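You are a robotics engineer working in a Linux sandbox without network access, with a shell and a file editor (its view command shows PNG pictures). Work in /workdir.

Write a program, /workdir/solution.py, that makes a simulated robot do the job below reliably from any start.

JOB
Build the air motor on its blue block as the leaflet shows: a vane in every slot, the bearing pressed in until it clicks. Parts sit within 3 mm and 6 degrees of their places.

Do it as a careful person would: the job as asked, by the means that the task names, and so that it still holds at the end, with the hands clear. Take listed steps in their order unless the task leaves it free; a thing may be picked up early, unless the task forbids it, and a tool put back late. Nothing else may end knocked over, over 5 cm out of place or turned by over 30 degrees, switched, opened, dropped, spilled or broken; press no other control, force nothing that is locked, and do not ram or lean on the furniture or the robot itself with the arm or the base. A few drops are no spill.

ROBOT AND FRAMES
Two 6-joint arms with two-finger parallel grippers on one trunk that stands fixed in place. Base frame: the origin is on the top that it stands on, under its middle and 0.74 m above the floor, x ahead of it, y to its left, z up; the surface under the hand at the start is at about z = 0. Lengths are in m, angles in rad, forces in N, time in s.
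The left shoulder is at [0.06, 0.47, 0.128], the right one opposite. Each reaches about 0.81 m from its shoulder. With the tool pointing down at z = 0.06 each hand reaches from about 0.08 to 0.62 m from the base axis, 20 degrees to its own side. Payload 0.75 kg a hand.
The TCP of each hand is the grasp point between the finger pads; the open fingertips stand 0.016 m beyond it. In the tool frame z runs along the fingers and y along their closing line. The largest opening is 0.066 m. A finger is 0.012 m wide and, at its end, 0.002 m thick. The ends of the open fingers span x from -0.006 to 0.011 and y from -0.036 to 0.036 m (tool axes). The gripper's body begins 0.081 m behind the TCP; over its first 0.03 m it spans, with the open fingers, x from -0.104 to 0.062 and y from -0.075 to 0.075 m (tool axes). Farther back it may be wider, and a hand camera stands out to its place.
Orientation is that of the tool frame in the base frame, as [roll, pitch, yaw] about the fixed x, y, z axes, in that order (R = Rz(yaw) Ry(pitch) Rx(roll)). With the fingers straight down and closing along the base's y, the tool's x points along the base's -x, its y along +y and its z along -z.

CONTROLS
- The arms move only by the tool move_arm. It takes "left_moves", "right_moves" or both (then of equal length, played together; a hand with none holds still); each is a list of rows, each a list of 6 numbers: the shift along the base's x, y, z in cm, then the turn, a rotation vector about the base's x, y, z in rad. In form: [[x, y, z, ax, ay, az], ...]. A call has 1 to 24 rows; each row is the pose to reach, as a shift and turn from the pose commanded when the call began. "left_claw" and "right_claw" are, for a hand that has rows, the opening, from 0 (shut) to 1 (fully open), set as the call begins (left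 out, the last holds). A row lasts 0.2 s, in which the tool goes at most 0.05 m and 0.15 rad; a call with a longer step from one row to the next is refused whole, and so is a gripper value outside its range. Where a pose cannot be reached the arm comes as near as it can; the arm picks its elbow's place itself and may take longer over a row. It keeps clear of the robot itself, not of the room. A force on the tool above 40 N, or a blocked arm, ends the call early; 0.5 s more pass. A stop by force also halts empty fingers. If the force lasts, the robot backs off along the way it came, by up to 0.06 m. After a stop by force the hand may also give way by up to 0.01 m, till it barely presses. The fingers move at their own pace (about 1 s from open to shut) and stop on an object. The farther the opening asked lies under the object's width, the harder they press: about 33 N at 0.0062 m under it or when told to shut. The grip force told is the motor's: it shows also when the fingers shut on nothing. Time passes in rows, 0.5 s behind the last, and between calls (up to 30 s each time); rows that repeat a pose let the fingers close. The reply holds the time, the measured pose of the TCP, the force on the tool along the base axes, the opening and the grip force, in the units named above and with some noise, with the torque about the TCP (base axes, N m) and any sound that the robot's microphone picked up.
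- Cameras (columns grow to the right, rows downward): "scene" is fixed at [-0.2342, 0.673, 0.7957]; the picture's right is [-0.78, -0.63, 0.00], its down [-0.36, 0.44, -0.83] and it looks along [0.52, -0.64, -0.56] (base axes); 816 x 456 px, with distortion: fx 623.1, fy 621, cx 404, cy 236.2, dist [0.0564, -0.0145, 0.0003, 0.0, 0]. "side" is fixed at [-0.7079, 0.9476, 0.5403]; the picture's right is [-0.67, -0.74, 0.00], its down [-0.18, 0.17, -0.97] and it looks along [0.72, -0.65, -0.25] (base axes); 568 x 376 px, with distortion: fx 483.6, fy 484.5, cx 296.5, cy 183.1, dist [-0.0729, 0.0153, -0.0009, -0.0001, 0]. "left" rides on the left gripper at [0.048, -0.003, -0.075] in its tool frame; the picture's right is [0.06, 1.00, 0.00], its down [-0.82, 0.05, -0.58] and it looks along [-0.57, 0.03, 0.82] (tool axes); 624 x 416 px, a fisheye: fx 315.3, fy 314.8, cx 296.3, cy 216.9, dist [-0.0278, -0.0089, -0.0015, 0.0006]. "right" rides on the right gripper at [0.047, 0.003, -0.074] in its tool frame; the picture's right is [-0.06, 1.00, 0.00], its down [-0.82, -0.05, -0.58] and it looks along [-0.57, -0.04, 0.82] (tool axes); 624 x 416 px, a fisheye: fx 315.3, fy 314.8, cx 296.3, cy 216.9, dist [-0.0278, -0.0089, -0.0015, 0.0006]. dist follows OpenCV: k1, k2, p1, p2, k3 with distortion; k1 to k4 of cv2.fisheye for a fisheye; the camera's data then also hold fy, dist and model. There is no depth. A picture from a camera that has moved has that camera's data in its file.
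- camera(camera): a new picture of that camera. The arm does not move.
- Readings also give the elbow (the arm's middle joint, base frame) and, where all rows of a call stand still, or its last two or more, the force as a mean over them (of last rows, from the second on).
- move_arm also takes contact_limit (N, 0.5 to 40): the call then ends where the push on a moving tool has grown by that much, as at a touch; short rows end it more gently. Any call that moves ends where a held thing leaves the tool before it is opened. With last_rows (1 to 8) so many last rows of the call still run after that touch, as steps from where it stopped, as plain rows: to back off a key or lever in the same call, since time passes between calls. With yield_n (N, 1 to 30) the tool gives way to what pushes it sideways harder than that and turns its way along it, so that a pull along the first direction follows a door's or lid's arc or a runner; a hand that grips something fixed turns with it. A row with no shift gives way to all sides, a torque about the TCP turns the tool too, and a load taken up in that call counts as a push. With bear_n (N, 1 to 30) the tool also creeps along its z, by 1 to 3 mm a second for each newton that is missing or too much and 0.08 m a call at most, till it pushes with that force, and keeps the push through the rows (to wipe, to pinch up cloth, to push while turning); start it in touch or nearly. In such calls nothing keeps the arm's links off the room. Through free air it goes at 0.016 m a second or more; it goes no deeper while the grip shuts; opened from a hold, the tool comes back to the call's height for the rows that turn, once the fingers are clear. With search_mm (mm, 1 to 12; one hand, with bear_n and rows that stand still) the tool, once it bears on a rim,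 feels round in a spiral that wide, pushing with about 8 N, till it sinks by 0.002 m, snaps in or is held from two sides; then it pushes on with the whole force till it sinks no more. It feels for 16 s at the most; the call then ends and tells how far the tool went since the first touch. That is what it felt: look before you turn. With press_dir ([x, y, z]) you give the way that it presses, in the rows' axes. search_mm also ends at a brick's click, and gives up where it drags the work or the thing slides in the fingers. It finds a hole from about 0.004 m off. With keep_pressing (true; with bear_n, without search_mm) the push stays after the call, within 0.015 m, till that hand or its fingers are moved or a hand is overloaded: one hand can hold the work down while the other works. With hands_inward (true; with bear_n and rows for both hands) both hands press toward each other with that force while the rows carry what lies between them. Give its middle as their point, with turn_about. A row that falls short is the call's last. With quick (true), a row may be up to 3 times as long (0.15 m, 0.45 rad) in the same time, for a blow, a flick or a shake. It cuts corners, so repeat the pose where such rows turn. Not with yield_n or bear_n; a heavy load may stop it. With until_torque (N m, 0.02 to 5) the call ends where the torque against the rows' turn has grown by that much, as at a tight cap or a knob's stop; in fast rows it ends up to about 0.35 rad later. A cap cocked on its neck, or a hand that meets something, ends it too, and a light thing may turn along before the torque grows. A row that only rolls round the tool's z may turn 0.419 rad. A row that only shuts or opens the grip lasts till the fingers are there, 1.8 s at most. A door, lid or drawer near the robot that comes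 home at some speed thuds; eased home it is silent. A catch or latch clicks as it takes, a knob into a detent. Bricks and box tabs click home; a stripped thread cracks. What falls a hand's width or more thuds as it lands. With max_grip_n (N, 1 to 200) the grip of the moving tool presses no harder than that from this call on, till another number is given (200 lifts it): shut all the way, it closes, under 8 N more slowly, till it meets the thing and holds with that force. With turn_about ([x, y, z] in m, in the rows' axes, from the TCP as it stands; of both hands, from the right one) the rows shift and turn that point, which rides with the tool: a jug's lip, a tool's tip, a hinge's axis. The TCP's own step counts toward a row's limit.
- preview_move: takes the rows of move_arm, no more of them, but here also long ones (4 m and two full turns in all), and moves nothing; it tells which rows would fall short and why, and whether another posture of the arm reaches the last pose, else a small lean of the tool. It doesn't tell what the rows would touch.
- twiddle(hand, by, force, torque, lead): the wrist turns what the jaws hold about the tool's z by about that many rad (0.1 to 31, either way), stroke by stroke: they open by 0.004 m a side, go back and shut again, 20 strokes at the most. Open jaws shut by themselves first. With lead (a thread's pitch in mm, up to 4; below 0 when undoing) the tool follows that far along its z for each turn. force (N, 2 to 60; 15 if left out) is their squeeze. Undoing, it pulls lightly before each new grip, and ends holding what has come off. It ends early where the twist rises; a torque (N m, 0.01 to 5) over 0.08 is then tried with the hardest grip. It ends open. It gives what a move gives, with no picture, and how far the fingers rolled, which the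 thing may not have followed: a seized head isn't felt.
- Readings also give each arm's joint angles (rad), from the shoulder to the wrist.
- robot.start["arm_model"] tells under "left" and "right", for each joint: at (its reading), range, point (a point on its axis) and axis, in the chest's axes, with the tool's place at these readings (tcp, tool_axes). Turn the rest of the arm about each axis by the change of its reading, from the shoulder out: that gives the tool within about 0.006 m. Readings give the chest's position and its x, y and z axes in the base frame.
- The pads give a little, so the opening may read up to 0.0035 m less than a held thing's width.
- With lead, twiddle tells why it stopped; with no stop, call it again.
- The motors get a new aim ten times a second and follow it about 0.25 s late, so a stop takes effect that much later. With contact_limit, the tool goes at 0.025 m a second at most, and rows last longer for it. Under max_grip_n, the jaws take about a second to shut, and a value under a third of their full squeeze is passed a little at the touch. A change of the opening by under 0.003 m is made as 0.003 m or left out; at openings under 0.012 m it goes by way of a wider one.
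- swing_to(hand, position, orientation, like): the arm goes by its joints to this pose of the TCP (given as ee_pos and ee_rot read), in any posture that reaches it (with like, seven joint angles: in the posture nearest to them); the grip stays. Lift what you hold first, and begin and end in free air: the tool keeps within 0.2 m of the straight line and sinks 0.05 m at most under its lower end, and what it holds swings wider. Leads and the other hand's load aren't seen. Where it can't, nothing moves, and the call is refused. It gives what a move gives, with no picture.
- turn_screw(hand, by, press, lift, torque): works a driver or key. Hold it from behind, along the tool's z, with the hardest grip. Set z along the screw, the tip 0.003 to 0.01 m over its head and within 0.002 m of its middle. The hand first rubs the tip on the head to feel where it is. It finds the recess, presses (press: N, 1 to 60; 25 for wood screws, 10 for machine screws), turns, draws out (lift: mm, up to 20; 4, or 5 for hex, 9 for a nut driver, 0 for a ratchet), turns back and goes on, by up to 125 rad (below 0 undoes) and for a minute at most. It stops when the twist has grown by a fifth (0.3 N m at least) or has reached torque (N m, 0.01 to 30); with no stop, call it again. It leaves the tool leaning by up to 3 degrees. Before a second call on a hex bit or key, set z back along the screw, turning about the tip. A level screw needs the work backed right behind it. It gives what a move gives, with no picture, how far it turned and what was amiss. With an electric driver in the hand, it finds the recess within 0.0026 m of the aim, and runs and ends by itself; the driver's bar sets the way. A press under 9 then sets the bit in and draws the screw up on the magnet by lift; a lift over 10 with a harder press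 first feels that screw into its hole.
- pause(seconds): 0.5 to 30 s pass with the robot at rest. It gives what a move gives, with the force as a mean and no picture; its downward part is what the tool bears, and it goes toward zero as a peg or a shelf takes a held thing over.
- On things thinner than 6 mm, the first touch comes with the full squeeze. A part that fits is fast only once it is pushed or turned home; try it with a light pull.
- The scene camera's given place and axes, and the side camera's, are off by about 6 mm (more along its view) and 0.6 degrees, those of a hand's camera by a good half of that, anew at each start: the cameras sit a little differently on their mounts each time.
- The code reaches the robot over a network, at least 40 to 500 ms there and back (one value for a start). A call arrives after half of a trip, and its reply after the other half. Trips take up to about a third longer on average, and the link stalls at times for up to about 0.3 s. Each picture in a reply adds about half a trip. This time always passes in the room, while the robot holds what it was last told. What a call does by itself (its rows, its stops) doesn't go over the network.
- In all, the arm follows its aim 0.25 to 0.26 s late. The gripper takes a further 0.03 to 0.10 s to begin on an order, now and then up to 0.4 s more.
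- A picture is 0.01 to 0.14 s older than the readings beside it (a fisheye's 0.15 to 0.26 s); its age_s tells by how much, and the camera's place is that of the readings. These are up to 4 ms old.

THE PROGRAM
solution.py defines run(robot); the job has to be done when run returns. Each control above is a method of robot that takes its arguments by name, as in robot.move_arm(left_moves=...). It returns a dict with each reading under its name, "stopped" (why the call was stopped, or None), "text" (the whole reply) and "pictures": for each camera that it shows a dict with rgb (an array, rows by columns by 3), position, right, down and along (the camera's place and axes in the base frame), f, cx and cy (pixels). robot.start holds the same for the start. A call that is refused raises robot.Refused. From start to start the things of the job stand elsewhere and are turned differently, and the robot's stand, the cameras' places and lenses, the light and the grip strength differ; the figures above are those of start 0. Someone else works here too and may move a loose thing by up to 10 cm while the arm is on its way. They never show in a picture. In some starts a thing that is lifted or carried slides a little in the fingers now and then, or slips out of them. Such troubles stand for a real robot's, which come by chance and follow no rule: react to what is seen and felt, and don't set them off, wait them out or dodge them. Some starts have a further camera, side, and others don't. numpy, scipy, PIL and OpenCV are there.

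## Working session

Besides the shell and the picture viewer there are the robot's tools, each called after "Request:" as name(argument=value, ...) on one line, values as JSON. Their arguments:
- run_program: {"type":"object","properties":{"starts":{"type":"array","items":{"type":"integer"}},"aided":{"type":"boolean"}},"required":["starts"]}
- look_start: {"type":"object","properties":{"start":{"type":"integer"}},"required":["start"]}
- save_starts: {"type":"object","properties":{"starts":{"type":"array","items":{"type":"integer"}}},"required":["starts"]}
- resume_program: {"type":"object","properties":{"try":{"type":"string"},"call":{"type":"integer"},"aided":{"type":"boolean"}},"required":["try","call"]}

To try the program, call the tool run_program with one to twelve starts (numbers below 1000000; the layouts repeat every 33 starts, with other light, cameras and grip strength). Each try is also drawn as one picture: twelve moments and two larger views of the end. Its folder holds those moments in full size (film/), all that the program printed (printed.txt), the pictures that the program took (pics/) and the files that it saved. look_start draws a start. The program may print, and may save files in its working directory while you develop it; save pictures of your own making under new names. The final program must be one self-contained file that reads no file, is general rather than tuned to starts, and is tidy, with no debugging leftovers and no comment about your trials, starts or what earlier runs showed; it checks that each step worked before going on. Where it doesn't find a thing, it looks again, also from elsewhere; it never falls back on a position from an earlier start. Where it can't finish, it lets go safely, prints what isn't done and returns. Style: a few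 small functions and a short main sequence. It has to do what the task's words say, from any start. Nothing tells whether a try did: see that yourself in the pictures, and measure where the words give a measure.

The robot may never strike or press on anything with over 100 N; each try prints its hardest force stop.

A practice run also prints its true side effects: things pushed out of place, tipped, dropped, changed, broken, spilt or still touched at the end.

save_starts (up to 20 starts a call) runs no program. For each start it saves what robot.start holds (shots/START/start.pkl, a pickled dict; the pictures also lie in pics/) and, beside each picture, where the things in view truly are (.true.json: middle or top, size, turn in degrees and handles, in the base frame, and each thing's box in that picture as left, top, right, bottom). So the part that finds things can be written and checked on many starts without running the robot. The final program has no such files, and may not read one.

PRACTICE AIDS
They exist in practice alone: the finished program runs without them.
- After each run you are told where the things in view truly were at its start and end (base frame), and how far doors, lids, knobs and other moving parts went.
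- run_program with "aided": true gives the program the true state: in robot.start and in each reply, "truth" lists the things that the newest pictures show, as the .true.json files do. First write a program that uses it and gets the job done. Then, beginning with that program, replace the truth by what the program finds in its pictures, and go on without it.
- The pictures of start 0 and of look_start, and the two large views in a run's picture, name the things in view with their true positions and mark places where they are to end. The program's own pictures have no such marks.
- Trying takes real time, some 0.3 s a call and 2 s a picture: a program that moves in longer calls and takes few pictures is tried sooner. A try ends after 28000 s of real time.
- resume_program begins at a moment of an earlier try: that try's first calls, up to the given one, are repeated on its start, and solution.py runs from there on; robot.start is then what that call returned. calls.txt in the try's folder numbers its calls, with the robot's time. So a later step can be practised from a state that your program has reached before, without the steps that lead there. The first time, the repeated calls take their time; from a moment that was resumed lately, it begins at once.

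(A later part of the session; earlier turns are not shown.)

```bash
cd /workdir && sed -n 1,380p src/f_steps.py
```

```text
# ---------------------------------------------------------------- planning

def strain(arm, T, obstacles, openings=(0, OPEN)):
    """How awkward it is to work at a hand pose and above it; infinite without reach or room."""
    postures = np.array([arm.readings_for(up(height) @ T) for height in (0, 0.035, 0.07)])
    play = np.minimum(postures - LOWEST, HIGHEST - postures)
    if not np.all(play > 0.04):
        return np.inf
    room = min(arm.clearance(q, obstacles, openings) for q in postures[::2])
    headroom = arm.clearance(arm.above(postures[1], CRUISING), obstacles)
    stretch, twist, lean = np.maximum(1.3 - postures[:, 2], 0), postures[0, [3, 5]], np.pi - tilt_of(T)
    cost = np.mean(0.6 / play) + 2 * stretch @ stretch + 0.05 * twist @ twist + 1.25 * lean ** 2
    cost += sum(np.abs(q - postures[0]).max() < 0.12 for q in arm.mishaps)
    return np.inf if room < 0.001 else cost + 0.002 / room + 0.002 / max(headroom, 0.001)


def seat_strain(arm, part, seat, grip, obstacles):
    """The strain of setting a part on a seat.

    A seat or pin hole off the motor's axis is best looked at from outside. The cylinder's hole belongs nearly between
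    the fingers, where a push on it cannot swing the cylinder.
    """
    outward, T = (seat @ (PIN_HOME if part.mark else np.eye(4)) - arm.bench.block.pose)[:2, 3], seat @ grip
    best = 0.008 if part is arm.bench.cylinder else np.linalg.norm(outward)
    askew = abs(outward @ T[:2, 0] - best) * (np.linalg.norm(outward) < 0.03)
    return strain(arm, T, obstacles, (part.width, part.width + 0.012)) + 50 * askew


def stood_up(T, angle):
    """The pose of a rotor that lay at T and is raised by an angle, with its short end just over the table."""
    T = T @ up(0.034) @ pose(turn=(0, -angle, 0)) @ up(-0.034)
    return up(0.001 - apply(T, [(0.02, 0, 0.0123), (0.005, 0, 0)])[:, 2].min()) @ T


def ways(bench, part, start, seats):
    """The ways (cost, arm, grip, seat's number) to move a part from the start to one of the seats."""
    obstacles, slender = bench.obstacles(part), 0 < part.width < 0.005
    starts, leans, sides = [start], np.arange(0.15 if slender else -0.3, 0.91, 0.15), part.sides
    if part.lying:
        leans, sides = np.arange(-1.1, 1.11, 0.1), sides[::12]
        if part is bench.rotor and tilt_of(seats[0]) < 1:
            starts += [stood_up(start, angle) for angle in (np.pi / 4, np.pi / 2)]
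    for arm, lean, side in product(bench.arms, leans, sides):
        grip = up(part.hold + 0.003 * abs(lean)) @ side @ pointing_down(0, lean) @ inverse(TIPS)
        cost = max(strain(arm, T @ grip, obstacles, (part.width, part.opening)) for T in starts)
        for k, seat in enumerate(seats if cost < np.inf else []):
            yield cost + seat_strain(arm, part, seat, grip, obstacles), arm, grip, k


def least_cost(bench, part, start, seats):
    return min(map(first, ways(bench, part, start, seats)), default=np.inf)


def handiest(part, seats):
    """The number of the seat on which a held part is set most easily, or else which it gets nearest to."""
    cost = partial(seat_strain, part.parent, part, grip=inverse(part.at), obstacles=part.parent.bench.obstacles())
    return np.argmin([sum(min(cost(up(short) @ seat), 100) for short in (0, 0.005, 0.012)) for seat in seats])


def plan(bench, part, seats):
    """The arm and the grip with which a part is moved most easily."""
    for cost, arm, grip, _ in sorted(ways(bench, part, part.pose, seats), key=first):
        if cost < np.inf and arm.admits(part.pose @ grip):
            print('plan', part.name, arm.side, round(cost, 2), 'lean', round(np.pi - tilt_of(grip), 2), arm.readings_for(part.pose @ grip), arm.readings_for(seats[_] @ grip))  #D
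            return arm, grip
    raise OutOfReach(f'the {part.name} is out of reach')


def free_spot(part, arm, like):
    """A pose on the table with room for a part, in easy reach of an arm and turned towards it like the given pose."""
    spots = np.array(list(product(np.arange(0.1, 0.5, 0.01), np.arange(-0.4, 0.41, 0.01))))
    costs = 5 * np.maximum(0.075 - KDTree(arm.bench.obstacles(part)[:, :2]).query(spots)[0], 0)
    for shoulder in (arm.shoulder, arm.bench.nearest(part.pose[:3, 3]).shoulder):
        costs += (np.linalg.norm(spots - shoulder[:2], axis=1) - 0.36) ** 2
    best = spots[np.argmin(costs)]
    return flat(*best, yaw_of(like) + bearing_of(best - arm.shoulder[:2]) - bearing_of(like[:3, 3] - arm.shoulder))


# ---------------------------------------------------------------- keeping things in sight

SLIDES = ((0, 0), (0.006, 0), (0.012, 0), (0, 0.15), (0, -0.15), (0, 0.33), (0, -0.33))


def miss(now, wanted):
    """Sideways and upward distance, tilt and turn between two poses of a thing."""
    d = inverse(wanted) @ now
    return np.array([*d[:3, 3], tilt_of(d), yaw_of(d)])


def alike(seat, other):
    return np.all(np.abs(miss(seat, other)) < [0.0006, 0.0005, 0.0012, 0.02, 0.02])


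def slid(part, turns=(0,)):
    """The poses that a held part may have slid, swung or turned to."""
    return [part.shifted([0, 0, 0, 0, swing, 0]) @ flat(0, 0, turn, -slide) for slide, swing in SLIDES for turn in turns]


def look_around(arm, picture, things):
    """Measures things that may stand a little off their place."""
    base, former, fits = things[0], things[0].at, []
    for thing in things:
        thing.doubt(3 if thing is base else 0 if thing.found or thing.held else 1)
    for x, y in product(range(-15, 16, 5), repeat=2):
        base.at = flat(x * MM, y * MM, 0) @ former
        arm.fit(picture, things, WIDE[2:])
        fits.append((sum(thing.fitting for thing in things) - np.hypot(x, y), base.at))
    base.at = max(fits, key=first)[1]
    return arm.look(picture, things, WIDE[2:])


def track(arm, things):
    """Measures things that are about where they were; allows for more if they do not fit."""
    picture = arm.picture()
    for part in arm.bench.carried:
        if not arm.holds(part):
            raise Trouble(f'the {part.name} has slipped from the fingers')
    standing = [thing for thing in things if not thing.held]
    for thing in standing:
        thing.doubt(0.2)
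    if not (arm.look(picture, things, NEAR) or look_around(arm, picture, things)):
        print('lost sight', [(t.name, t.seen, t.fitting) for t in things])  #D
        raise Trouble('the ' + ' and the '.join(thing.name for thing in standing if not thing.found) + ' cannot be seen')
    return picture


def measure_held(arm, things, turns=(0,), former=()):
    """Measures how the last of the things sits in the fingers; it may have slid, or sit in one of its former seats."""
    part, picture = things[-1], track(arm, things)
    if part.mark:
        turn_anew(picture, part)
        arm.look(picture, things, NEAR)
    best_guess(arm, picture, things, [*former, *slid(part, turns)], part.clarity + 0.08, WIDE[1:])
    if not part.found:
        raise Trouble(f'the {part.name} cannot be seen in the fingers')


def check_held(arm, picture, things):
    """Makes sure that the last of the things still sits in the fingers as it was measured."""
    part, seat, before = things[-1], things[-1].at, snapshot(arm, *things)
    best_guess(arm, picture, things, slid(part), part.clarity + 0.35, WIDE[1:])
    steady = part.found and alike(part.at, seat)
    recall(before)
    if not steady:
        raise Slid(f'the {part.name} has slid in the fingers')


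def side_views(arm, T, thing):
    """Hand poses at the height and turn of T from which the camera sees a thing's top past the fingers, the easier first."""
    top, eye = apply(thing.pose, [0, 0, thing.height]), arm.eye_at(T, arm.errors)[:3, 3]
    rays = [T[:3, :3] @ [-0.21, side, 1] for side in (0.4, -0.4)]
    for nearer in np.outer([0, 0.04, 0.08], (arm.shoulder - top) * [1, 1, 0]):
        views = [pose(nearer + top - eye - ray * (top - eye)[2] / ray[2]) @ T for ray in rays]
        strains = [strain(arm, view, arm.bench.obstacles()) for view in views]
        if min(strains) < np.inf:
            return [views[k] for k in np.argsort(strains) if strains[k] < np.inf]
    return [T]


# ---------------------------------------------------------------- handling

PIN_HOME = pose((0, 0.0247, 0.0153))
NUDGES = np.array([(0, 0), (0, 0), (0.7, 0), (-0.7, 0), (0, 0.6), (0, -0.6), (1.4, 0), (-1.4, 0)])


def settle(arm, things, wanted, point, tolerance):
    """Looks and comes down anew till the hand is at wanted(); the tolerance holds for a frame that rides with it."""
    for k in range(8):
        picture = track(arm, things)
        if things[-1].held:
            check_held(arm, picture, things)
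        off = miss(arm.pose @ point(), wanted() @ point())
        print(' settle', things[-1].name, np.round(off * 1e3, 1), [(t.seen, t.fitting) for t in things])  #D
        if np.all(np.abs(off) < np.array(tolerance) * MM * (1 + 0.05 * k ** 2 + 0.1 * k)):
            return
        arm.learn(np.clip(1 / (k + 0.15), 0.3, 1))
        arm.approach(wanted())
    raise Trouble('the hand does not settle')


def reach_for(arm, part, grip):
    """Brings the open fingers down round a part."""
    things = [thing for thing in (part.parent, None if part.lying else part) if thing]
    things = arm.bench.stack if part in arm.bench.stack else things
    clear = part.points[:, 2].max() - (part.pose @ grip @ TIPS)[2, 3] + 0.01
    arm.grip(part.opening)
    arm.travel(up(clear + 0.012) @ part.pose @ grip)
    settle(arm, things, lambda: up(clear) @ part.pose @ grip, lambda: inverse(grip) @ up(part.hold), (1, 1, 3, 20, 20))
    for height in (0.006, 0):
        arm.learn(GENTLY)
        arm.straight(up(height) @ part.pose @ grip)
    track(arm, things)
    print(' round', miss(arm.pose @ inverse(grip) @ up(part.hold), part.pose @ up(part.hold)) * 1e3, [(t.seen, t.fitting) for t in things])  #D


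def grasp(arm, part, grip):
    reach_for(arm, part, grip)
    arm.grip(0)
    print(' width', arm.opening, arm.reply[arm.side + '_grip_force'])  #D
    if not arm.holds(part):
        raise Trouble(f'the fingers missed the {part.name}')


def take_hold(bench, part, goal):
    """Grips a thing so that it can be moved to the goal without lifting it; returns the arm and the grip."""
    arm, grip = plan(bench, part, [goal])
    grasp(arm, part, grip)
    return arm, inverse(part.pose) @ arm.pose


def stand_up(arm, part):
    """Raises a lying rotor by its shaft while the table bears its other end."""
    start = part.pose
    for angles in np.linspace(0, np.pi / 2, 20).reshape(4, 5):
        arm.learn(GENTLY)
        arm.follow([arm.readings_for(stood_up(start, angle) @ inverse(part.at)) for angle in angles])
        print(' stand', miss(part.pose, stood_up(start, angles[-1])) * 1e3, arm.reply[arm.side + '_ft_force'], arm.opening, held_truth(part))  #D


def draw_vane(arm, vane):
    """Sets a gripped vane upright in its slot and draws it out; if the holder comes along, it is lowered back."""
    holder, slot = arm.bench.holder, VANE_PLACES[arm.bench.vanes.index(vane)]
    upright = holder.pose @ slot @ inverse(vane.at)
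    arm.learn(GENTLY)
    arm.straight(up(0.002) @ upright)
    arm.rise(0.038)
    holder.doubt(1)
    arm.fit(arm.picture(), [holder], NEAR)
    print(' holder stays', round(holder.share, 2))  #D
    if holder.share < 0.3 and arm.holds(vane):
        arm.straight(upright)
        vane.put(holder, slot, STANDING)
        raise Trouble('a vane sticks in the holder')


def pick(arm, part, grip):
    """Lifts a part out; the closing fingers draw it to their middle."""
    grasp(arm, part, grip)
    lying, off = part.lying, inverse(TIPS) @ inverse(arm.pose) @ part.pose @ grip @ TIPS
    rolls = part.name != 'vane' and not lying
    seat = TIPS @ pose(off[:3, 3] * [1, 0, 1], turn_of(off) * [0, 1, rolls]) @ inverse(grip @ TIPS)
    part.put(arm, seat, SLIDING * [0.5, 0.5, 0.2, 0.5, 0.3, 0.5])
    if lying and part is arm.bench.rotor:
        stand_up(arm, part)
    if part.name == 'vane':
        draw_vane(arm, part)
    else:
        arm.rise(0.075 if part in arm.bench.stack else 0.04)
    arm.bench.stack = [thing for thing in arm.bench.stack if thing is not part]
    if not (lying and part.mark):
        measure_held(arm, [part], SLOTS / 6 if lying else (0,))
    print(' held', part.seen, part.fitting, miss(part.at, seat) * 1e3, held_truth(part))  #D


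def peek(arm, part, place):
    """From beside the motor, measures how the part sits in the fingers, till two views agree on it.

    For a part with a pin hole, it also measures from both sides how the pin leans.
    """
    bench, seats = arm.bench, [part.at]
    if part is bench.cylinder:
        bench.pin.put(bench.block, bench.pin.at, STANDING)
    views = side_views(arm, place @ inverse(part.at), bench.pin if part.mark else bench.stack[-1])
    for view in views + [up(0.012) @ view for view in views]:
        arm.travel(view)
        part.doubt(0.2)
        measure_held(arm, bench.stack + [part], former=seats[:-1])
        print(' peek', part.name, part.seen, part.fitting, miss(part.at, seats[-1]) * 1e3, held_truth(part), (bench.pin.seen, bench.pin.fitting, apply(bench.pin.at, [0, 0, .068]) * 1e3) if part.mark else '')  #D
        if len(seats) == len(views) if part.mark else any(alike(part.at, seat) for seat in seats):
            break
        seats.append(part.at)
    part.put(arm, part.at, np.zeros(6))


def lower(arm, things, place, stops, enough):
    """Lowers the last of the things from stop to stop, taking aim at each; fails if it is held up or swings too early."""
    part, free = things[-1], arm.push
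    for height in [*stops, stops[-1], stops[-1]]:
        arm.learn(GENTLY)
        arm.straight(place(height) @ inverse(part.at), 0.002)
        track(arm, things)
        short = miss(part.pose, place(height))[2]
        print(' lower', part.name, round(height * 1e3, 1), np.round(miss(part.pose, place(height)) * 1e3, 1), np.round(arm.push - free, 1), [(t.seen, t.fitting) for t in things], held_truth(part))  #D
        held_up = arm.push - free > 6 and short > 0.001 or part.drums and not part.found and height > 0.002
        if held_up or height == stops[-1] and height + short < enough:
            break
    return height + short < enough


def along_pin(pin, level):
    """The lean for a part whose bottom is at a level: the pin's own till its hole has caught the pin, then less and less."""
    top, foot = apply(pin.at, [0, 0, pin.height]), apply(PIN_HOME, [0, 0, 0.012])
    share = np.clip((level - top[2] + 0.016) / 0.009, 0, 1)
    return pose(foot, share * np.cross([0, 0, 1], top - foot) / (top - foot)[2]) @ pose(-foot)


def insert(arm, part, parent, homes, stops, tolerance):
    """Takes aim at the first stop and lowers the part through the others; draws back and aims anew where it sticks.

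    A part that seems to slide while the hand takes aim is measured anew, twice at most. Returns the home that it went to.
    """
    bench, stops, misses = arm.bench, np.array(stops) * MM, 0
    seats = [up(max(stops[-1], 0)) @ parent.pose @ home for home in homes]
    stack_top = max(thing.pose[2, 3] + thing.height for thing in bench.stack)
    things = [thing for thing in bench.stack if not (part.mark and thing is bench.pin)] + [part]

    def place(height):
        lean = along_pin(bench.pin, home[2, 3] + height) if part.mark else np.eye(4)
        return pose([*(NUDGES[misses % len(NUDGES)] @ arm.pose[:2, :2].T * MM), 0]) @ parent.pose @ lean @ up(height) @ home

    home = homes[handiest(part, seats)]
    for tries in range(len(NUDGES)):
        peek(arm, part, place(max(stops[0] + 0.02, stack_top + 0.02 - (parent.pose @ home)[2, 3])))
        home = homes[handiest(part, seats)]
        arm.travel(place(stops[0] + 0.01) @ inverse(part.at))
        with suppress(Slid):
            watched = things if tries < misses + 2 else things[:-1]
            settle(arm, watched, lambda: place(stops[0]) @ inverse(part.at), lambda: part.at, tolerance)
            if lower(arm, things, place, stops[1:], max(stops[-1], 0) + tolerance[2] * MM):
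                return home
            misses += 1
        print(' AGAIN')  #D
        arm.rise(stops[0] + 0.015 - miss(part.pose, place(0))[2])
    raise Trouble(f'the {part.name} does not go in')


def push_home(arm, things, goal, most):
    """Pushes the hand straight down till it stalls at goal(), with up to most newtons.

    Tells the height that it got to, or infinity if it was pushed aside.
    """
    lag, load, height = arm.lag, 0, (arm.pose - goal())[2, 3]
    for _ in range(28):
        arm.learn(0.6)
        arm.straight(up(height - 0.0012) @ goal(), 0.002, load=load)
        track(arm, things)
        before, height = height, (arm.pose - goal())[2, 3]
        print(' push', load, (apply(arm.pose, TIPS[:3, 3]) - apply(goal(), TIPS[:3, 3])) * 1e3, turn_of(arm.pose @ inverse(goal())) * 1e3, arm.reply[arm.side + '_ft_force'], np.round((arm.lag - lag) * 1e3), [m for m in in_motor() if 'pin' in m])  #D
        load += 2.5 * (before - height < 0.0007)
        aside = np.linalg.norm((arm.pose - goal())[:2, 3]) > 0.004
        if aside or load > most or height < -0.003 or height < 0.001 and before - height < 0.0004 and load > 7:
            break
    arm.lag = lag
    for _ in range(2):
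        arm.straight(up(height) @ goal())
        track(arm, things)
        arm.learn(0.6)
        print(' eased', (apply(arm.pose, TIPS[:3, 3]) - apply(goal(), TIPS[:3, 3])) * 1e3, turn_of(arm.pose @ inverse(goal())) * 1e3, arm.reply[arm.side + '_ft_force'], [m for m in in_motor() if 'pin' in m])  #D
    return np.inf if aside else height


def sink(arm, part, grip, height):
    """Takes a part on down from a height as far as the fingers have room, so that it falls the least."""
    way = [arm.readings_for(up(level) @ part.pose @ grip) for level in np.arange(height, 0, -0.0012)]
    room = partial(arm.clearance, obstacles=arm.bench.obstacles(part), openings=(part.width, part.width + 0.012))
    arm.learn(GENTLY)
    arm.follow(list(takewhile(lambda q: room(q) > 0.0015, way)))
    print(' sunk', miss(arm.pose @ inverse(grip), part.pose) * 1e3, round(yaw_of(part.at) - bearing_of(part.at[:3, 3]), 1), round(np.degrees(wrap(bearing_of((part.parent.at @ part.at)[:3, 3]) - np.pi / 2))), round(bearing_of(part.at[:3, 3]) / SIXTH), arm.reply[arm.side + '_ft_force'])  #D


def let_go(arm, part):
    arm.grip(part.width + 0.012)
    arm.rise(0.045)
    arm.grip(OPEN)


def set_down(arm, part, spot):
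    arm.travel(up(0.02) @ spot @ inverse(part.at))
    for height in (0.01, 0.003, -0.002, -0.002):
        arm.learn(GENTLY)
        arm.straight(up(height) @ spot @ inverse(part.at), 0.002)
        print(' down', miss(part.pose, spot) * 1e3, arm.push, held_truth(part))  #D
    let_go(arm, part.put(None, spot, LYING))


def carry_to(bench, part, spots):
    """Moves a part to the handiest of some spots on the table."""
    arm, grip = plan(bench, part, spots)
    pick(arm, part, grip)
    set_down(arm, part, spots[handiest(part, spots)])
```

```bash
cd /workdir && sed -n 380,720p src/f_steps.py
```

```text
    set_down(arm, part, spots[handiest(part, spots)])
    locate(bench, part)


def relay(bench, part, seats):
    """Moves a part to a free spot first, if it can be set on a seat much more easily from there."""
    worth = least_cost(bench, part, part.pose, seats) - (0.7 if part.mark else 1.7)
    options = [[free_spot(part, arm, seat) for seat in seats] for arm in bench.arms if worth > 1]
    costs = [0.2 * least_cost(bench, part, part.pose, spots) + least_cost(bench, part, spots[0], seats) for spots in options]
    print(' relay', part.name, np.array(costs), round(worth, 2), [spots[0][:2, 3] for spots in options])  #D
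    if min(costs, default=np.inf) < worth:
        carry_to(bench, part, options[np.argmin(costs)])


def swing_round(bench, part, seats):
    """Turns a lying part on the table if it cannot be stood up as it lies."""
    def turned(angle):
        return part.parent.pose @ spin(angle) @ part.at

    def cost(angle):
        there = turned(angle)
        return 0.3 * abs(angle) + least_cost(bench, part, there, seats) + 0.2 * least_cost(bench, part, part.pose, [there])

    if least_cost(bench, part, part.pose, seats) == np.inf:
        turn = min((0.7, -0.7, 1.4, -1.4, 2.1, -2.1), key=cost)
        print(' swing', turn)  #D
        arm, grip = take_hold(bench, part, turned(turn))
        arm.follow([arm.readings_for(up(0.001) @ turned(angle) @ grip) for angle in np.linspace(0, turn, 20)])
        part.parent.put(None, part.parent.pose @ spin(turn), LYING)
        let_go(arm, part)
        locate(bench, part.parent)


def set_upright(bench, part):
    """Stands a part that has fallen over on a free spot."""
    spots = [free_spot(part, arm, bench.block.pose @ spin(yaw)) for arm in bench.arms for yaw in ALL_ROUND[::2]]
    swing_round(bench, part, spots)
    carry_to(bench, part, spots)


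def draw_out(bench, thing):
    """Slides a thing that stands too close to the robot a little towards the block, past its neighbours."""
    others = KDTree(bench.obstacles(thing)[:, :2])
    shifts = [pose(apply(spin(way), [0.03, 0, 0])) for way in ALL_ROUND]
    goal = min(shifts, key=lambda shift: np.linalg.norm((shift @ thing.pose - bench.block.pose)[:2, 3])
               - 20 * min(others.query(apply(shift, thing.points)[:, :2])[0].min(), 0.012)) @ thing.pose
    arm, grip = take_hold(bench, thing, goal)
    bench.movable.remove(thing)
    arm.straight(up(0.002) @ goal @ grip)
    let_go(arm, thing.put(None, goal, LYING))
    locate(bench, thing)


def fetch(bench, part, seats):
    if part.lying and (part.mark or least_cost(bench, part, part.pose, seats) == np.inf):
        set_upright(bench, part)
    if part.parent is None:
        relay(bench, part, seats)
    try:
        arm, grip = plan(bench, part, seats)
    except OutOfReach:
        if part.base not in bench.movable:
            raise
        draw_out(bench, part.base)
        arm, grip = plan(bench, part, seats)
    pick(arm, part, grip)


def install(bench, part, parent, homes, stops, tolerance):
    """Moves a part to the handiest of its homes on the parent; returns the arm and the grip that still hold it."""
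    locate(bench, bench.block if part.held else part.base)
    if not part.held:
        fetch(bench, part, [up(max(stops[-1], 0) * MM) @ parent.pose @ home for home in homes])
    home = insert(part.parent, part, parent, homes, stops, tolerance)
    arm, grip = part.parent, inverse(part.at)
    part.put(parent, home, LYING * [0.6, 0.6, 5, 1, 1, 1])
    return arm, grip


def confirm(arm, part, proud=0.0):
    """Lets go of a part and checks from two sides that it has stayed where it was set; it may stand a little proud."""
    let_go(arm, part)
    spread = min(proud or 0.002, 0.003)
    home, part.at = part.at, part.at @ up(spread / 2)
    part.cov[2, 2] += spread ** 2
    if part not in arm.bench.stack:
        arm.bench.stack.append(part)
    track(arm, arm.bench.stack)
    arm.travel(side_views(arm, arm.pose, part)[0])
    track(arm, arm.bench.stack)
    print(' placed', part.name, miss(part.at, home) * 1e3, [(t.seen, t.fitting) for t in arm.bench.stack], in_motor())  #D
    if np.any(np.abs(miss(part.at, home)) > [0.0025, 0.0025, 0.002 + proud, 0.09, 0.09 if part.mark else TURN]):
        raise Trouble(f'the {part.name} does not sit in its place')
    if not proud:
        part.at = up(home[2, 3] - part.at[2, 3]) @ part.at


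# ---------------------------------------------------------------- the rotor's slots

STEPS_ROUND = np.array([0, 1, -1, 2, -2, 3, -3])


def find_slots(arm):
    """Measures how the rotor is turned by the six dark slots in its face."""
    rotor, picture, ring = arm.bench.rotor, track(arm, arm.bench.stack), arc((0, 0, 56), 15, ANY, 120)[:, :3]
    light = picture.sample(picture.rgb, picture.pixels(apply(inverse(picture.eye) @ rotor.pose, [ring])))[0] @ STEEL
    print(' slots', np.degrees(np.angle(-light @ np.exp(6j * bearing_of(ring.T))) / 6).round(1), (abs(light @ np.exp(6j * bearing_of(ring.T))) / light.sum()).round(2))  #D
    rotor.at = rotor.at @ spin(np.angle(-light @ np.exp(6j * bearing_of(ring.T))) / 6)
    rotor.doubt(0.5)
    arm.look(picture, arm.bench.stack)


def turn_rotor(bench, angle):
    """Turns the rotor by its shaft through about the angle, to where the pin stands between two slots."""
    rotor = bench.rotor
    angle -= wrap(yaw_of(rotor.at) + angle, SIXTH)
    arm, grip = take_hold(bench, rotor, rotor.pose @ spin(angle))
    arm.learn(GENTLY)
    arm.follow([arm.readings_for(rotor.pose @ spin(turn) @ grip) for turn in np.linspace(0, angle, 9)])
    print(' turned', round(angle, 2), miss(arm.pose @ inverse(grip), rotor.pose @ spin(angle)) * 1e3, arm.reply[arm.side + '_ft_force'])  #D
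    rotor.put(bench.block, rotor.at @ spin(angle), LYING * [0.6, 0.6, 5, 1, 1, 4])
    let_go(arm, rotor)
    find_slots(arm)
    print(' rotor yaw', round(np.degrees(wrap(yaw_of(rotor.at), SIXTH)), 1), in_motor())  #D


def turn_by_slots(bench, steps):
    for _ in range(abs(steps)):
        turn_rotor(bench, np.sign(steps) * SIXTH)


def vane_ends(arm):
    """View by view, how far from the rotor's axis the brown of a vane reaches in each slot; zero if there is none."""
    rotor, radii = arm.bench.rotor, np.arange(0.014, 0.026, 0.0004)
    for yaw in (None, 0.9, -0.9):
        if yaw is None or look_at(arm, apply(rotor.pose, [0, 0, 0.056]), 0.09, yaw):
            picture = track(arm, arm.bench.stack)
            frame = inverse(picture.eye) @ rotor.pose
            lines = [apply(frame @ flat(0, 0, slot, 0.0545), np.outer(radii, [1, 0, 0])) for slot in SLOTS]
            brown = picture.sample(picture.rgb, picture.pixels(np.array(lines))) @ [1, -1.2, 0]
            print(' ends', np.max(radii * (brown > max(9, 0.5 * brown.max())), 1) * 1e3 - 5.5, brown.max().round(), in_motor()[-1])  #D
            yield np.max(radii * (brown > max(9, 0.5 * brown.max())), 1)


def bring_slot_round(bench, vane, homes):
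    """Turns the rotor till a free home is in reach, best the way round that leaves the first vanes near the pin."""
    seats = [up(0.029) @ bench.rotor.pose @ home for home in VANE_HOMES]
    costs = np.full(len(seats), np.inf)
    for cost, _, _, k in ways(bench, vane, vane.pose, seats):
        costs[k] = min(costs[k], cost)
    print(' slot costs', costs, homes)  #D
    way = 1 if apply(inverse(bench.block.pose), bench.nearest(bench.holder.pose[:3, 3]).shoulder)[0] < 0 else -1
    turn_by_slots(bench, min(way * STEPS_ROUND, key=lambda steps: np.roll(costs, -2 * steps)[homes].min() > costs.min() + 4))


def farthest_end(ends, bearings, steps):
    """How far the vanes will reach after some sixths of a turn: they creep outwards, but not past the bore's wall."""
    for k in range(1, abs(steps) + 1):
        ends = np.minimum(ends + 0.0009, 0.0235 - 0.003 * np.sin(bearings + np.sign(steps) * k * SIXTH))
    return ends.max()


# ---------------------------------------------------------------- the steps of the leaflet

VANE_HOMES = [spin(slot) @ flat(0.0137, 0, half, 0.011) for slot in SLOTS for half in (0, np.pi)]


def set_pin(bench):
    """Starts the pin in its tight hole, as far as the grip on it allows; one that stands askew is taken anew."""
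    pin, block = bench.pin, bench.block
    if pin.parent is block:
        arm, grip = take_hold(bench, pin, pin.pose)
    else:
        homes = [PIN_HOME @ spin(yaw) for yaw in ALL_ROUND[::2]]
        arm, grip = install(bench, pin, block, homes, (20, 12.4), (0.5, 0.5, 2.8, 20, 100))
    home = PIN_HOME @ spin(yaw_of(pin.at))
    height = push_home(arm, [block], lambda: block.pose @ home @ grip, 10)
    if height > 0.013:
        pin.put(arm, inverse(grip), SLIDING)
        raise Trouble('the pin does not enter its hole')
    pin.put(block, up(max(height, 0)) @ home, STANDING)
    confirm(arm, pin, max(0.008 - height, 0.0005))


def set_cylinder(bench):
    top = (bench.pin.at[2, 3] + bench.pin.height - 0.031) / MM
    stops = (*(top + np.array([6.5, -2, -7, -11, -16, -24])), 22, 9, 2, -3)
    arm, _ = install(bench, bench.cylinder, bench.block, [up(0.031)], stops, (0.4, 0.4, 2, 15, 10))
    bench.pin.put(bench.block, up(bench.pin.at[2, 3] - PIN_HOME[2, 3]) @ PIN_HOME, STANDING / 4)
    confirm(arm, bench.cylinder)


def press_pin(bench):
    """Pushes the pin to the bottom of its hole with the shut fingertips, now that the cylinder guides it."""
    pin = bench.pin
    pin.width, pin.hold, pin.opening = 0, pin.height + 0.004, 0
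    locate(bench, bench.block)
    arm, grip = plan(bench, pin, [pin.pose])
    lowest = TIPS[:3, 3] + [np.clip(0.001 - 0.015 * grip[2, 0], -0.0045, 0.0045), 0, 0.004]
    grip = pose([0, 0, pin.height] - apply(grip, lowest)) @ grip
    for tolerance in (0.0012, 0.0018, 0.0025):
        reach_for(arm, pin, grip)
        height = push_home(arm, [bench.block, bench.cylinder], lambda: bench.block.pose @ PIN_HOME @ grip, 30)
        arm.rise(0.045)
        print(' pressed pin', height, in_motor())  #D
        if abs(height + 0.0004) < tolerance:
            pin.put(bench.block, PIN_HOME, STANDING / 4)
            return arm.grip(OPEN)
    raise Trouble('the pin does not go home')


def set_rotor(bench):
    rotor = bench.rotor
    homes = [flat(0, 0, yaw, 0.0203) for yaw in (ALL_ROUND if rotor.lying or rotor.held else SLOTS)]
    arm, _ = install(bench, rotor, bench.block, homes, (60, 49, 40, 28, 16, 9, 2, -3), (1, 1, 6, 20, 20))
    confirm(arm, rotor)


def square_rotor(bench):
    """Turns the rotor so that the pin stands between two slots."""
    locate(bench, bench.block)
    find_slots(bench.nearest(bench.block.pose[:3, 3]))
    if abs(wrap(yaw_of(bench.rotor.at), SIXTH)) > 0.06:
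        turn_rotor(bench, 0)


def set_vane(bench):
    vane = next(vane for vane in bench.vanes if vane.parent is not bench.rotor)
    taken = [other.at for other in bench.vanes if other.parent is bench.rotor]
    free = [k for k, home in enumerate(VANE_HOMES) if all(np.linalg.norm((at - home)[:2, 3]) > 0.008 for at in taken)]
    if not vane.known:
        raise Trouble('a vane has missed its slot')
    if not vane.held:
        bring_slot_round(bench, vane, free)
    arm, grip = install(bench, vane, bench.rotor, [VANE_HOMES[k] for k in free], (49, 41, 34, 29), (0.7, 0.45, 3, 20, 20))
    vane.at = pose(-0.045 * vane.at[:3, 3] * [1, 1, 0]) @ vane.at
    sink(arm, vane, grip, 0.029)
    let_go(arm, vane)
    if not any(ends[round(bearing_of(vane.at[:3, 3]) / SIXTH)] for ends in vane_ends(arm)):
        vane.put(None, None, LYING)
        raise Trouble('a vane has missed its slot')


def check_vanes(bench):
    """Looks for a vane in every slot; one that has crept far out is turned to where the wall pushes it back."""
    locate(bench, bench.block)
    views = np.array(list(vane_ends(bench.nearest(bench.block.pose[:3, 3]))))
    if not views.any(0).all():
        raise Trouble('a slot is empty')
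    reach = partial(farthest_end, np.where(views > 0, views, 1).min(0), yaw_of(bench.rotor.at) + SLOTS)
    turn_by_slots(bench, min(STEPS_ROUND, key=lambda steps: max(reach(steps) + 0.0003 * abs(steps), 0.0221)))
    square_rotor(bench)


def set_plate(bench):
    stops = (32, 23, 16, 11, 7, 3, -3)
    arm, _ = install(bench, bench.plate, bench.block, [up(0.0753)], stops, (0.7, 0.7, 2.5, 15, 10))
    confirm(arm, bench.plate)


def set_bearing(bench):
    homes = [flat(0, 0, yaw, 0.085) for yaw in ALL_ROUND[::2]]
    arm, _ = install(bench, bench.bearing, bench.block, homes, (22, 13, 7, 3), (0.6, 0.6, 3, 20, 100))
    confirm(arm, bench.bearing, 0.004)


def press_bearing(bench):
    """Presses the bearing down with the fingertips astride the shaft, harder each time, till it snaps in."""
    rotor = bench.rotor
    rotor.hold, rotor.opening = 0.081, 0.019
    locate(bench, bench.block)
    arm, grip = plan(bench, rotor, [rotor.pose])
    reach_for(arm, rotor, grip)
    for force in (6, 12, 18, 24, 30):
        arm.send([arm.command] * 10, bear_n=force, press_dir=[0, 0, -1])
        print(' press', force, miss(arm.pose @ inverse(grip), rotor.pose) * 1e3, arm.reply[arm.side + '_ft_force'], arm.reply.get('heard'))  #D
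        if re.search('snap|click', str(arm.reply.get('heard'))):
            return let_go(arm, rotor)
    raise Trouble('the bearing does not click')


# ---------------------------------------------------------------- the job

STEPS = (overview, get_bearings, find_parts, set_pin, set_cylinder, press_pin, set_rotor, square_rotor, *[set_vane] * 6,
         check_vanes, set_plate, set_bearing, press_bearing)
MISHAPS = (Trouble, ValueError, LookupError, cv2.error)


def back_off(bench):
    """After a mishap, lifts the hands clear; what has slipped out is to be sought below the hand."""
    for part in bench.carried:
        if not part.parent.holds(part):
            part.put(None, flat(*part.pose[:2, 3], 0), LYING)
    for arm in bench.arms:
        if not bench.carried:
            arm.grip(arm.opening + 0.012)
        if arm.pose[2, 3] < 0.15:
            arm.mishaps.append(arm.joints)
            with suppress(Trouble):
                arm.rise(0.07)
        if not bench.carried:
            arm.grip(OPEN)


def put_away(parts):
    for part in parts:
        with suppress(Trouble):
            set_down(part.parent, part, free_spot(part, part.parent, part.pose))


def attempt(bench, step):
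    """Tries a step four times; for the third try, a loose part that is still in a hand is put down and taken anew."""
    for tries_left in (3, 2, 1, 0):
        try:
            put_away([part for part in bench.carried if part in bench.loose and tries_left == 1])
            return step(bench)
        except MISHAPS as trouble:  #D
            print('TROUBLE', step.__name__, trouble); film(bench)  #D
            back_off(bench)  #D
            if not tries_left or DEV.get('fragile'): raise  #D
        except MISHAPS:
            back_off(bench)
            if not tries_left:
                raise


def run(robot):
    bench = Bench(robot)
    for done, step in enumerate(STEPS):
        try:
            attempt(bench, step)
        except MISHAPS as trouble:
            print(f'Stopped, as {trouble}. Not done:', ', '.join(step.__name__.replace('_', ' ') for step in STEPS[done:]))
            break
    put_away(bench.carried)
    for arm in bench.arms:
        arm.park()
```

```bash
cd /workdir && cat src/d_arm.py
```

```text
# ---------------------------------------------------------------- the arms

WIDE, NEAR, FINE = (30, 20, 12, 8, 4, 2.5, 2.5), (10, 6, 4, 2.5, 2.5), (5, 3, 2.5)
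OPEN = 0.066
FRICTION, LAG = np.array([[3, 15, 10, 3, 5, 5], [0, -2, 14, 0, 0, 0]]) * 1e-3
STIFFNESS = np.array([45, 230, 230, 20, 45, 10])
GENTLY = np.array([0.3, 0.7, 0.7, 0.3, 0.7, 0.3])
CRUISING, LEVELS = 0.2, np.arange(0.05, 0.36, 0.03)
BODY = np.array([[(-24, -80, -120), (28, 80, -76)], [(-115, -22, -170), (0, 22, -76)], [(-40, -40, -240), (40, 40, -76)],
                 [(30, -30, -150), (67, 30, -62)]]) * MM


def gap_to_hand(points, shut, opened, load):
    """The least distance of points in the tool frame from a load's boxes and from the gripper between two openings."""
    points = np.column_stack([points[:, 0], np.abs(points[:, 1]), points[:, 2]])
    rise = np.clip(0.016 - points[:, 2:], 0, 0.08)
    finger = ([-0.0014, shut / 2, -0.076] + rise * [-0.36, 0, 0],
              [0.0086, opened / 2 + 0.002, 0.016] + rise * [0.19, 0.45, 0])
    return min(np.linalg.norm(points - np.clip(points, *box), axis=1).min(initial=0.05) for box in (finger, *BODY, *load))


def rows_between(a, b):
    """How many rows it takes from one posture to another at an easy pace."""
    poses = [tool_at(np.zeros(3), q) for q in np.linspace(a, b, 5)]
    steps = [inverse(T) @ U for T, U in zip(poses, poses[1:])]
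    most = max(max(np.linalg.norm(step[:3, 3]) / 0.036, np.linalg.norm(turn_of(step)) / 0.13) for step in steps)
    return max(4 * most, abs(a[2] - b[2]) / 0.18)


def drawn_in(q):
    return np.array([q[0], -0.35, 1.95, 0, 1.55, q[5]])


def path_through(*corners):
    """Postures a row apart."""
    return [q for a, b in zip(corners, corners[1:]) for q in np.linspace(a, b, 3 + int(rows_between(a, b)))]


class Arm:
    """One arm with its camera. It learns how the true hand differs from the readings and from the commands."""

    def __init__(self, robot, side, bench):
        self.robot, self.side, self.bench, self.reply = robot, side, bench, robot.start
        self.shoulder = np.add(robot.start['chest position'], robot.start['arm_model'][side]['point'][1])
        self.command = self.reading
        self.mount = inverse(self.reading) @ Picture(robot.start['pictures'][side]).eye
        self.errors, self.slack = np.zeros(14), np.zeros(6)
        self.aim, self.lag, self.way = self.joints, LAG, np.zeros(6)
        self.parked, self.mishaps = False, []

    @property
    def reading(self):
        T = pose(self.reply[self.side + '_ee_pos'])
        T[:3, :3] = Rotation.from_euler('xyz', self.reply[self.side + '_ee_rot']).as_matrix()
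        return T

    @property
    def joints(self):
        return joints_for(self.shoulder, self.reading)

    @property
    def opening(self):
        return self.reply[self.side + '_gripper_width']

    @property
    def push(self):
        return self.reply[self.side + '_ft_force'][2]

    @property
    def pose(self):
        return self.hand_at(self.joints + self.slack, self.errors)

    def hand_at(self, q, errors):
        """True hand pose for joint readings; errors are six joint offsets, two sags and the camera's seat."""
        sag = [0, errors[6] * np.sin(q[1] + 0.2), errors[7] * np.sin(q[1] + q[2]), 0, 0, 0]
        return tool_at(self.shoulder, q + errors[:6] + sag)

    def readings_for(self, T):
        q = joints_for(self.shoulder, T)
        return q - self.errors[:6] - [0, self.errors[6] * np.sin(q[1] + 0.2), self.errors[7] * np.sin(q[1] + q[2]), 0, 0, 0]

    def eye_at(self, hand, errors):
        return hand @ self.mount @ pose(errors[8:11], errors[11:14])

    # seeing

    def picture(self, fingers_hidden=True):
        picture = Picture(self.robot.camera(camera=self.side)['pictures'][self.side])
        picture.eye = self.eye_at(self.pose, self.errors)
        for sign in (1, -1) if fingers_hidden else ():
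            corners = finger_edges(self.opening, sign) + np.outer([2, 2, 1, 0, 0, 0], [0, sign, 0])
            rim = np.vstack([line(a, b, ANY, 8) for a, b in zip(corners, corners[1:])])[:, :3]
            picture.cover(apply(inverse(picture.eye) @ self.pose, rim))
        return picture

    def frames(self, things, errors, slack, shifts):
        """The things in the camera's frame, for a guess at all that is unknown."""
        world = {self: self.hand_at(self.joints + slack, errors)}
        for thing, shift in zip(things, np.reshape(shifts, (-1, 6))):
            base = np.eye(4) if thing.parent is None else world[thing.parent] if thing.parent in world else thing.parent.pose
            world[thing] = base @ thing.shifted(shift)
        camera = inverse(self.eye_at(world[self], errors))
        return [camera @ world[thing] for thing in things]

    def fit(self, picture, things, reaches):
        cov = block_diag(np.eye(6) * 0.002 ** 2, *[thing.cov for thing in things])
        x, cov, counts = adjust(
            picture, things, lambda x: self.frames(things, self.errors, self.slack + x[:6], x[6:]), cov, reaches)
        for thing, count in zip(things, counts):
            thing.seen, thing.fitting, thing.clarity = count
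            thing.found = thing.fitting >= max(0.45 * thing.seen - 4, 4 * thing.held) and np.sum(counts, 0)[1] >= 20
        return x, cov

    def look(self, picture, things, reaches=FINE):
        """Measures the things (parents first) and the hand's own slack in one picture, if the lowest and topmost fit."""
        x, cov = self.fit(picture, things, reaches)
        standing = [thing for thing in things if not thing.held]
        if standing and not (standing[0].found and standing[-1].found):
            return False
        self.slack = self.slack + x[:6]
        picture.eye = self.eye_at(self.pose, self.errors)
        for k, thing in enumerate(things):
            own = slice(6 + 6 * k, 12 + 6 * k)
            thing.at, thing.cov = thing.shifted(x[own]), cov[own, own]
        return True

    # moving

    def rows(self, poses):
        """Poses as rows; a turn that passes half a round counts on."""
        rows = np.array([[*(100 * (T[:3, 3] - self.command[:3, 3])), *turn_of(T @ inverse(self.command))] for T in poses])
        for before, turn in zip(rows[:, 3:], rows[1:, 3:]):
            if np.linalg.norm(turn - before) > np.pi:
                turn *= 1 - TURN / np.linalg.norm(turn)
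        return {self.side + '_moves': rows.tolist()}

    def admits(self, T):
        """Whether a pose is so far from the arm's own base that the robot goes there, with a little to spare."""
        inward = (self.shoulder - T[:3, 3]) * [1, 1, 0]
        if np.linalg.norm(inward) > 0.26:
            return True
        down = [self.over(pose(0.03 * inward) @ T, height) for height in (0.1, -0.003)]
        way = [*np.linspace(drawn_in(self.aim), drawn_in(down[0]), 6), *np.linspace(drawn_in(down[0]), down[0], 4), down[1]]
        return 'fall short' not in self.robot.preview_move(**self.rows([tool_at(self.shoulder, q) for q in way]))['text']

    def send(self, poses, **options):
        """Plays poses as rows; tells whether they ran to their end."""
        try:
            self.reply = self.robot.move_arm(**self.rows(poses), **options)
        except self.robot.Refused as refusal:
            raise Trouble(f'a move was refused: {refusal}')
        self.command = poses[-1]
        stopped = self.reply['stopped'] or np.abs(joints_for(self.shoulder, self.command) - self.joints)[:3].max() > 0.2
        if stopped and not self.reply['stopped']: print('STOPPED short', joints_for(self.shoulder, self.command), self.joints)  #D
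        if stopped or 'bear_n' in options:
            self.take_up()
        return not stopped

    def take_up(self):
        """Reckons the command anew from the readings."""
        self.aim = self.joints + self.slack
        self.command = tool_at(self.shoulder, self.aim + self.way * FRICTION - self.lag)

    def give(self, q):
        """How far each joint gives for a newton from below."""
        heights = np.array([tool_at(self.shoulder, q + turn)[2, 3] for turn in 1e-4 * np.eye(6)])
        return (heights - tool_at(self.shoulder, q)[2, 3]) / 1e-4 / STIFFNESS

    def follow(self, waypoints, load=0, **options):
        """Goes through joint readings; each joint is commanded ahead by as much as friction and a load hold it back.

        A stretched arm goes slowly, as its friction then reads as a large force.
        """
        if np.isnan(waypoints).any():
            raise Trouble('a place is out of reach')
        poses, q, rest = [], joints_for(self.shoulder, self.command), self.aim
        for self.aim in waypoints:
            turning = np.abs(self.aim - rest) > 0.002
            self.way, rest = np.where(turning, np.sign(self.aim - rest), self.way), np.where(turning, self.aim, rest)
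            goal = np.clip(self.aim + self.way * FRICTION - self.lag - load * self.give(self.aim), LOWEST, HIGHEST)
            n = 1 + int(rows_between(q, goal) / np.clip((min(q[2], goal[2]) - 0.55) / 0.6, 0.25, 1))
            poses += [tool_at(self.shoulder, q + (goal - q) * k / n) for k in range(1, n + 1)]
            q = goal
        return all(self.send(poses[k:k + 24], **options) for k in range(0, len(poses), 24))

    def learn(self, gain=1.0):
        """Takes what the joints have fallen short of their aim as the lag to expect."""
        short = np.clip(self.lag + gain * (self.joints + self.slack - self.aim), -0.07, 0.07) - self.lag
        self.aim, self.lag = self.aim + short, self.lag + short

    def grip(self, opening):
        self.send([self.command] * 2, **{self.side + '_claw': float(np.clip(opening / OPEN, 0, 1))})

    def holds(self, part):
        return max(part.width - 0.003, 0.0009) < self.opening < part.width + 0.002

    def rise(self, height):
        way = [self.over(self.pose, step) for step in np.linspace(0, height, 2 + int(height / 0.007))[1:]]
        for stretch in np.array_split(way, 1 + (height > 0.05)):
            self.learn(GENTLY)
            self.follow(stretch)

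    def over(self, T, height):
        """Joint readings for a pose raised straight up, and from the shoulder once the arm is too stretched for that."""
        for straight in np.linspace(height, 0, 12):
            q = self.readings_for(up(straight) @ T)
            if q[2] > 0.72:
                break
        return q if straight == height else self.above(q, T[2, 3] + height)

    def above(self, q, height):
        """A posture raised till the TCP is at least that high: straight up if it is folded, else from the shoulder."""
        T, folded = self.hand_at(q, self.errors), np.clip(2 * (q[2] - 1.9), 0, 1)
        if folded and height > T[2, 3]:
            q = q + wrap(self.readings_for(up(folded * (height - T[2, 3])) @ T) - self.readings_for(T))
        for _ in range(3):
            tcp = self.hand_at(q, self.errors)[:3, 3]
            q = q - [0, max(height - tcp[2], 0) / max(np.linalg.norm(tcp - self.shoulder), 0.2), 0, 0, 0, 0]
        return q

    def way_down(self, T, height):
        """Joint readings that end at T with every joint last turning its usual way, so that friction repeats."""
        way = [self.over(T, height * share) for share in (1, 1, 1, 0.85, 0.65, 0.45, 0.28, 0.13, 0)]
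        return np.array(way) - np.outer([0, 1, 0.4, 0, 0, 0, 0, 0, 0], [0.009, 0, 0, 0.01, 0, 0.012])

    def clearance(self, q, obstacles, openings=(0, OPEN), load=()):
        """The least distance of the hand and forearm from the obstacles, the table and the arm's own base."""
        hand = self.hand_at(q, self.errors)
        points = np.vstack([apply(inverse(hand), obstacles), apply(inverse(tool_at(self.shoulder, q)), TRUNK)])
        points = points[np.all(np.abs(points + [0.02, 0, 0.07]) < [0.14, 0.13, 0.2], 1)]
        elbow = apply(pose(self.shoulder, (0, 0, q[0])) @ pose(turn=(0, q[1], 0)), UPPER_ARM)
        forearm = apply(hand, [0, 0, -HAND]) - elbow
        along = np.clip((obstacles - elbow) @ forearm / FOREARM ** 2, 0, 1)
        lowest = hand[2, 3] + np.min(BODY * hand[2, :3], axis=1).sum(1).min()
        beside = np.linalg.norm(elbow + along[:, None] * forearm - obstacles, axis=1).min() - 0.04
        x, y, z = (apply(hand, [(0, 0.075, -0.09), (0, -0.075, -0.09)]) - self.shoulder).T
        own_base = np.maximum(np.hypot(x, y) - 0.13, z - 0.025).min()
        return min(gap_to_hand(points, *openings, load), lowest, beside, own_base)

    def lifted(self, path, room):
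        """A path at cruising height, but higher or lower where that gives more room; with its cost in front."""
        grid = [[self.above(q, height) for height in LEVELS] for q in path]
        costs = np.maximum(4 - 100 * np.array([list(map(room, column)) for column in grid]), 0) ** 3
        costs[[0, -1]] = np.cumsum(costs[[0, -1]], 1)
        ways = [(0, [])] * len(LEVELS)
        for column, extra in zip(grid, costs + np.maximum(LEVELS - CRUISING, 60 * (CRUISING - LEVELS))):
            best = [min(ways[max(k - 1, 0):k + 2], key=first) for k in range(len(ways))]
            ways = [(cost + more, way + [q]) for (cost, way), more, q in zip(best, extra, column)]
        return min(ways, key=first)

    def route(self, goal):
        """A way to a posture that keeps clear, swung round at full reach or with the hand drawn in."""
        load = [apply(inverse(self.pose), part.points) for part in self.bench.carried if part.parent is self]
        boxes = [(points.min(0), points.max(0)) for points in load]
        room = partial(self.clearance, obstacles=self.bench.obstacles(), load=boxes)
        direct = [self.above(q, CRUISING) for q in path_through(self.above(self.aim, CRUISING), self.above(goal, CRUISING))]
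        if min(map(room, direct)) > 0.035:
            return direct
        paths = path_through(self.aim, goal), path_through(self.aim, drawn_in(self.aim), drawn_in(goal), goal)
        return min([self.lifted(path, room) for path in paths], key=first)[1]

    def travel(self, T):
        """Goes over everything and comes down to T; the other arm makes way."""
        for other in self.bench.arms:
            if other is not self:
                other.park()
        way = self.way_down(T, 0.025)
        if np.isnan(way).any():
            raise Trouble('a place is out of reach')
        near = np.linalg.norm(self.pose[:2, 3] - T[:2, 3]) < 0.02 and np.abs(way[0] - self.aim)[3:].max() < 0.3
        self.slack, self.lag, self.parked = np.zeros(6), LAG, False
        if not self.follow([*([] if near else self.route(way[0])), *way]):
            raise Trouble('the arm met something on its way')
        self.take_up()

    def park(self):
        if not self.parked:
            goal = np.array([0.45 * np.sign(self.shoulder[1]), -0.5, 1.7, 0, 1.9, 0])
            self.parked = self.follow([*self.route(goal), goal])

    def approach(self, T):
        self.follow(self.way_down(T, 0.018))

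    def straight(self, T, step=0.004, **options):
        """Moves in a straight line from where the hand is aimed to T."""
        start = self.hand_at(self.aim, self.errors)
        shift, turn = T[:3, 3] - start[:3, 3], turn_of(inverse(start) @ T)
        n = 1 + int(max(np.linalg.norm(shift) / step, np.linalg.norm(turn) / (8 * step)))
        return self.follow([self.readings_for(pose(shift * s) @ start @ pose(turn=turn * s))
                            for s in np.arange(1, n + 1) / n], **options)
```

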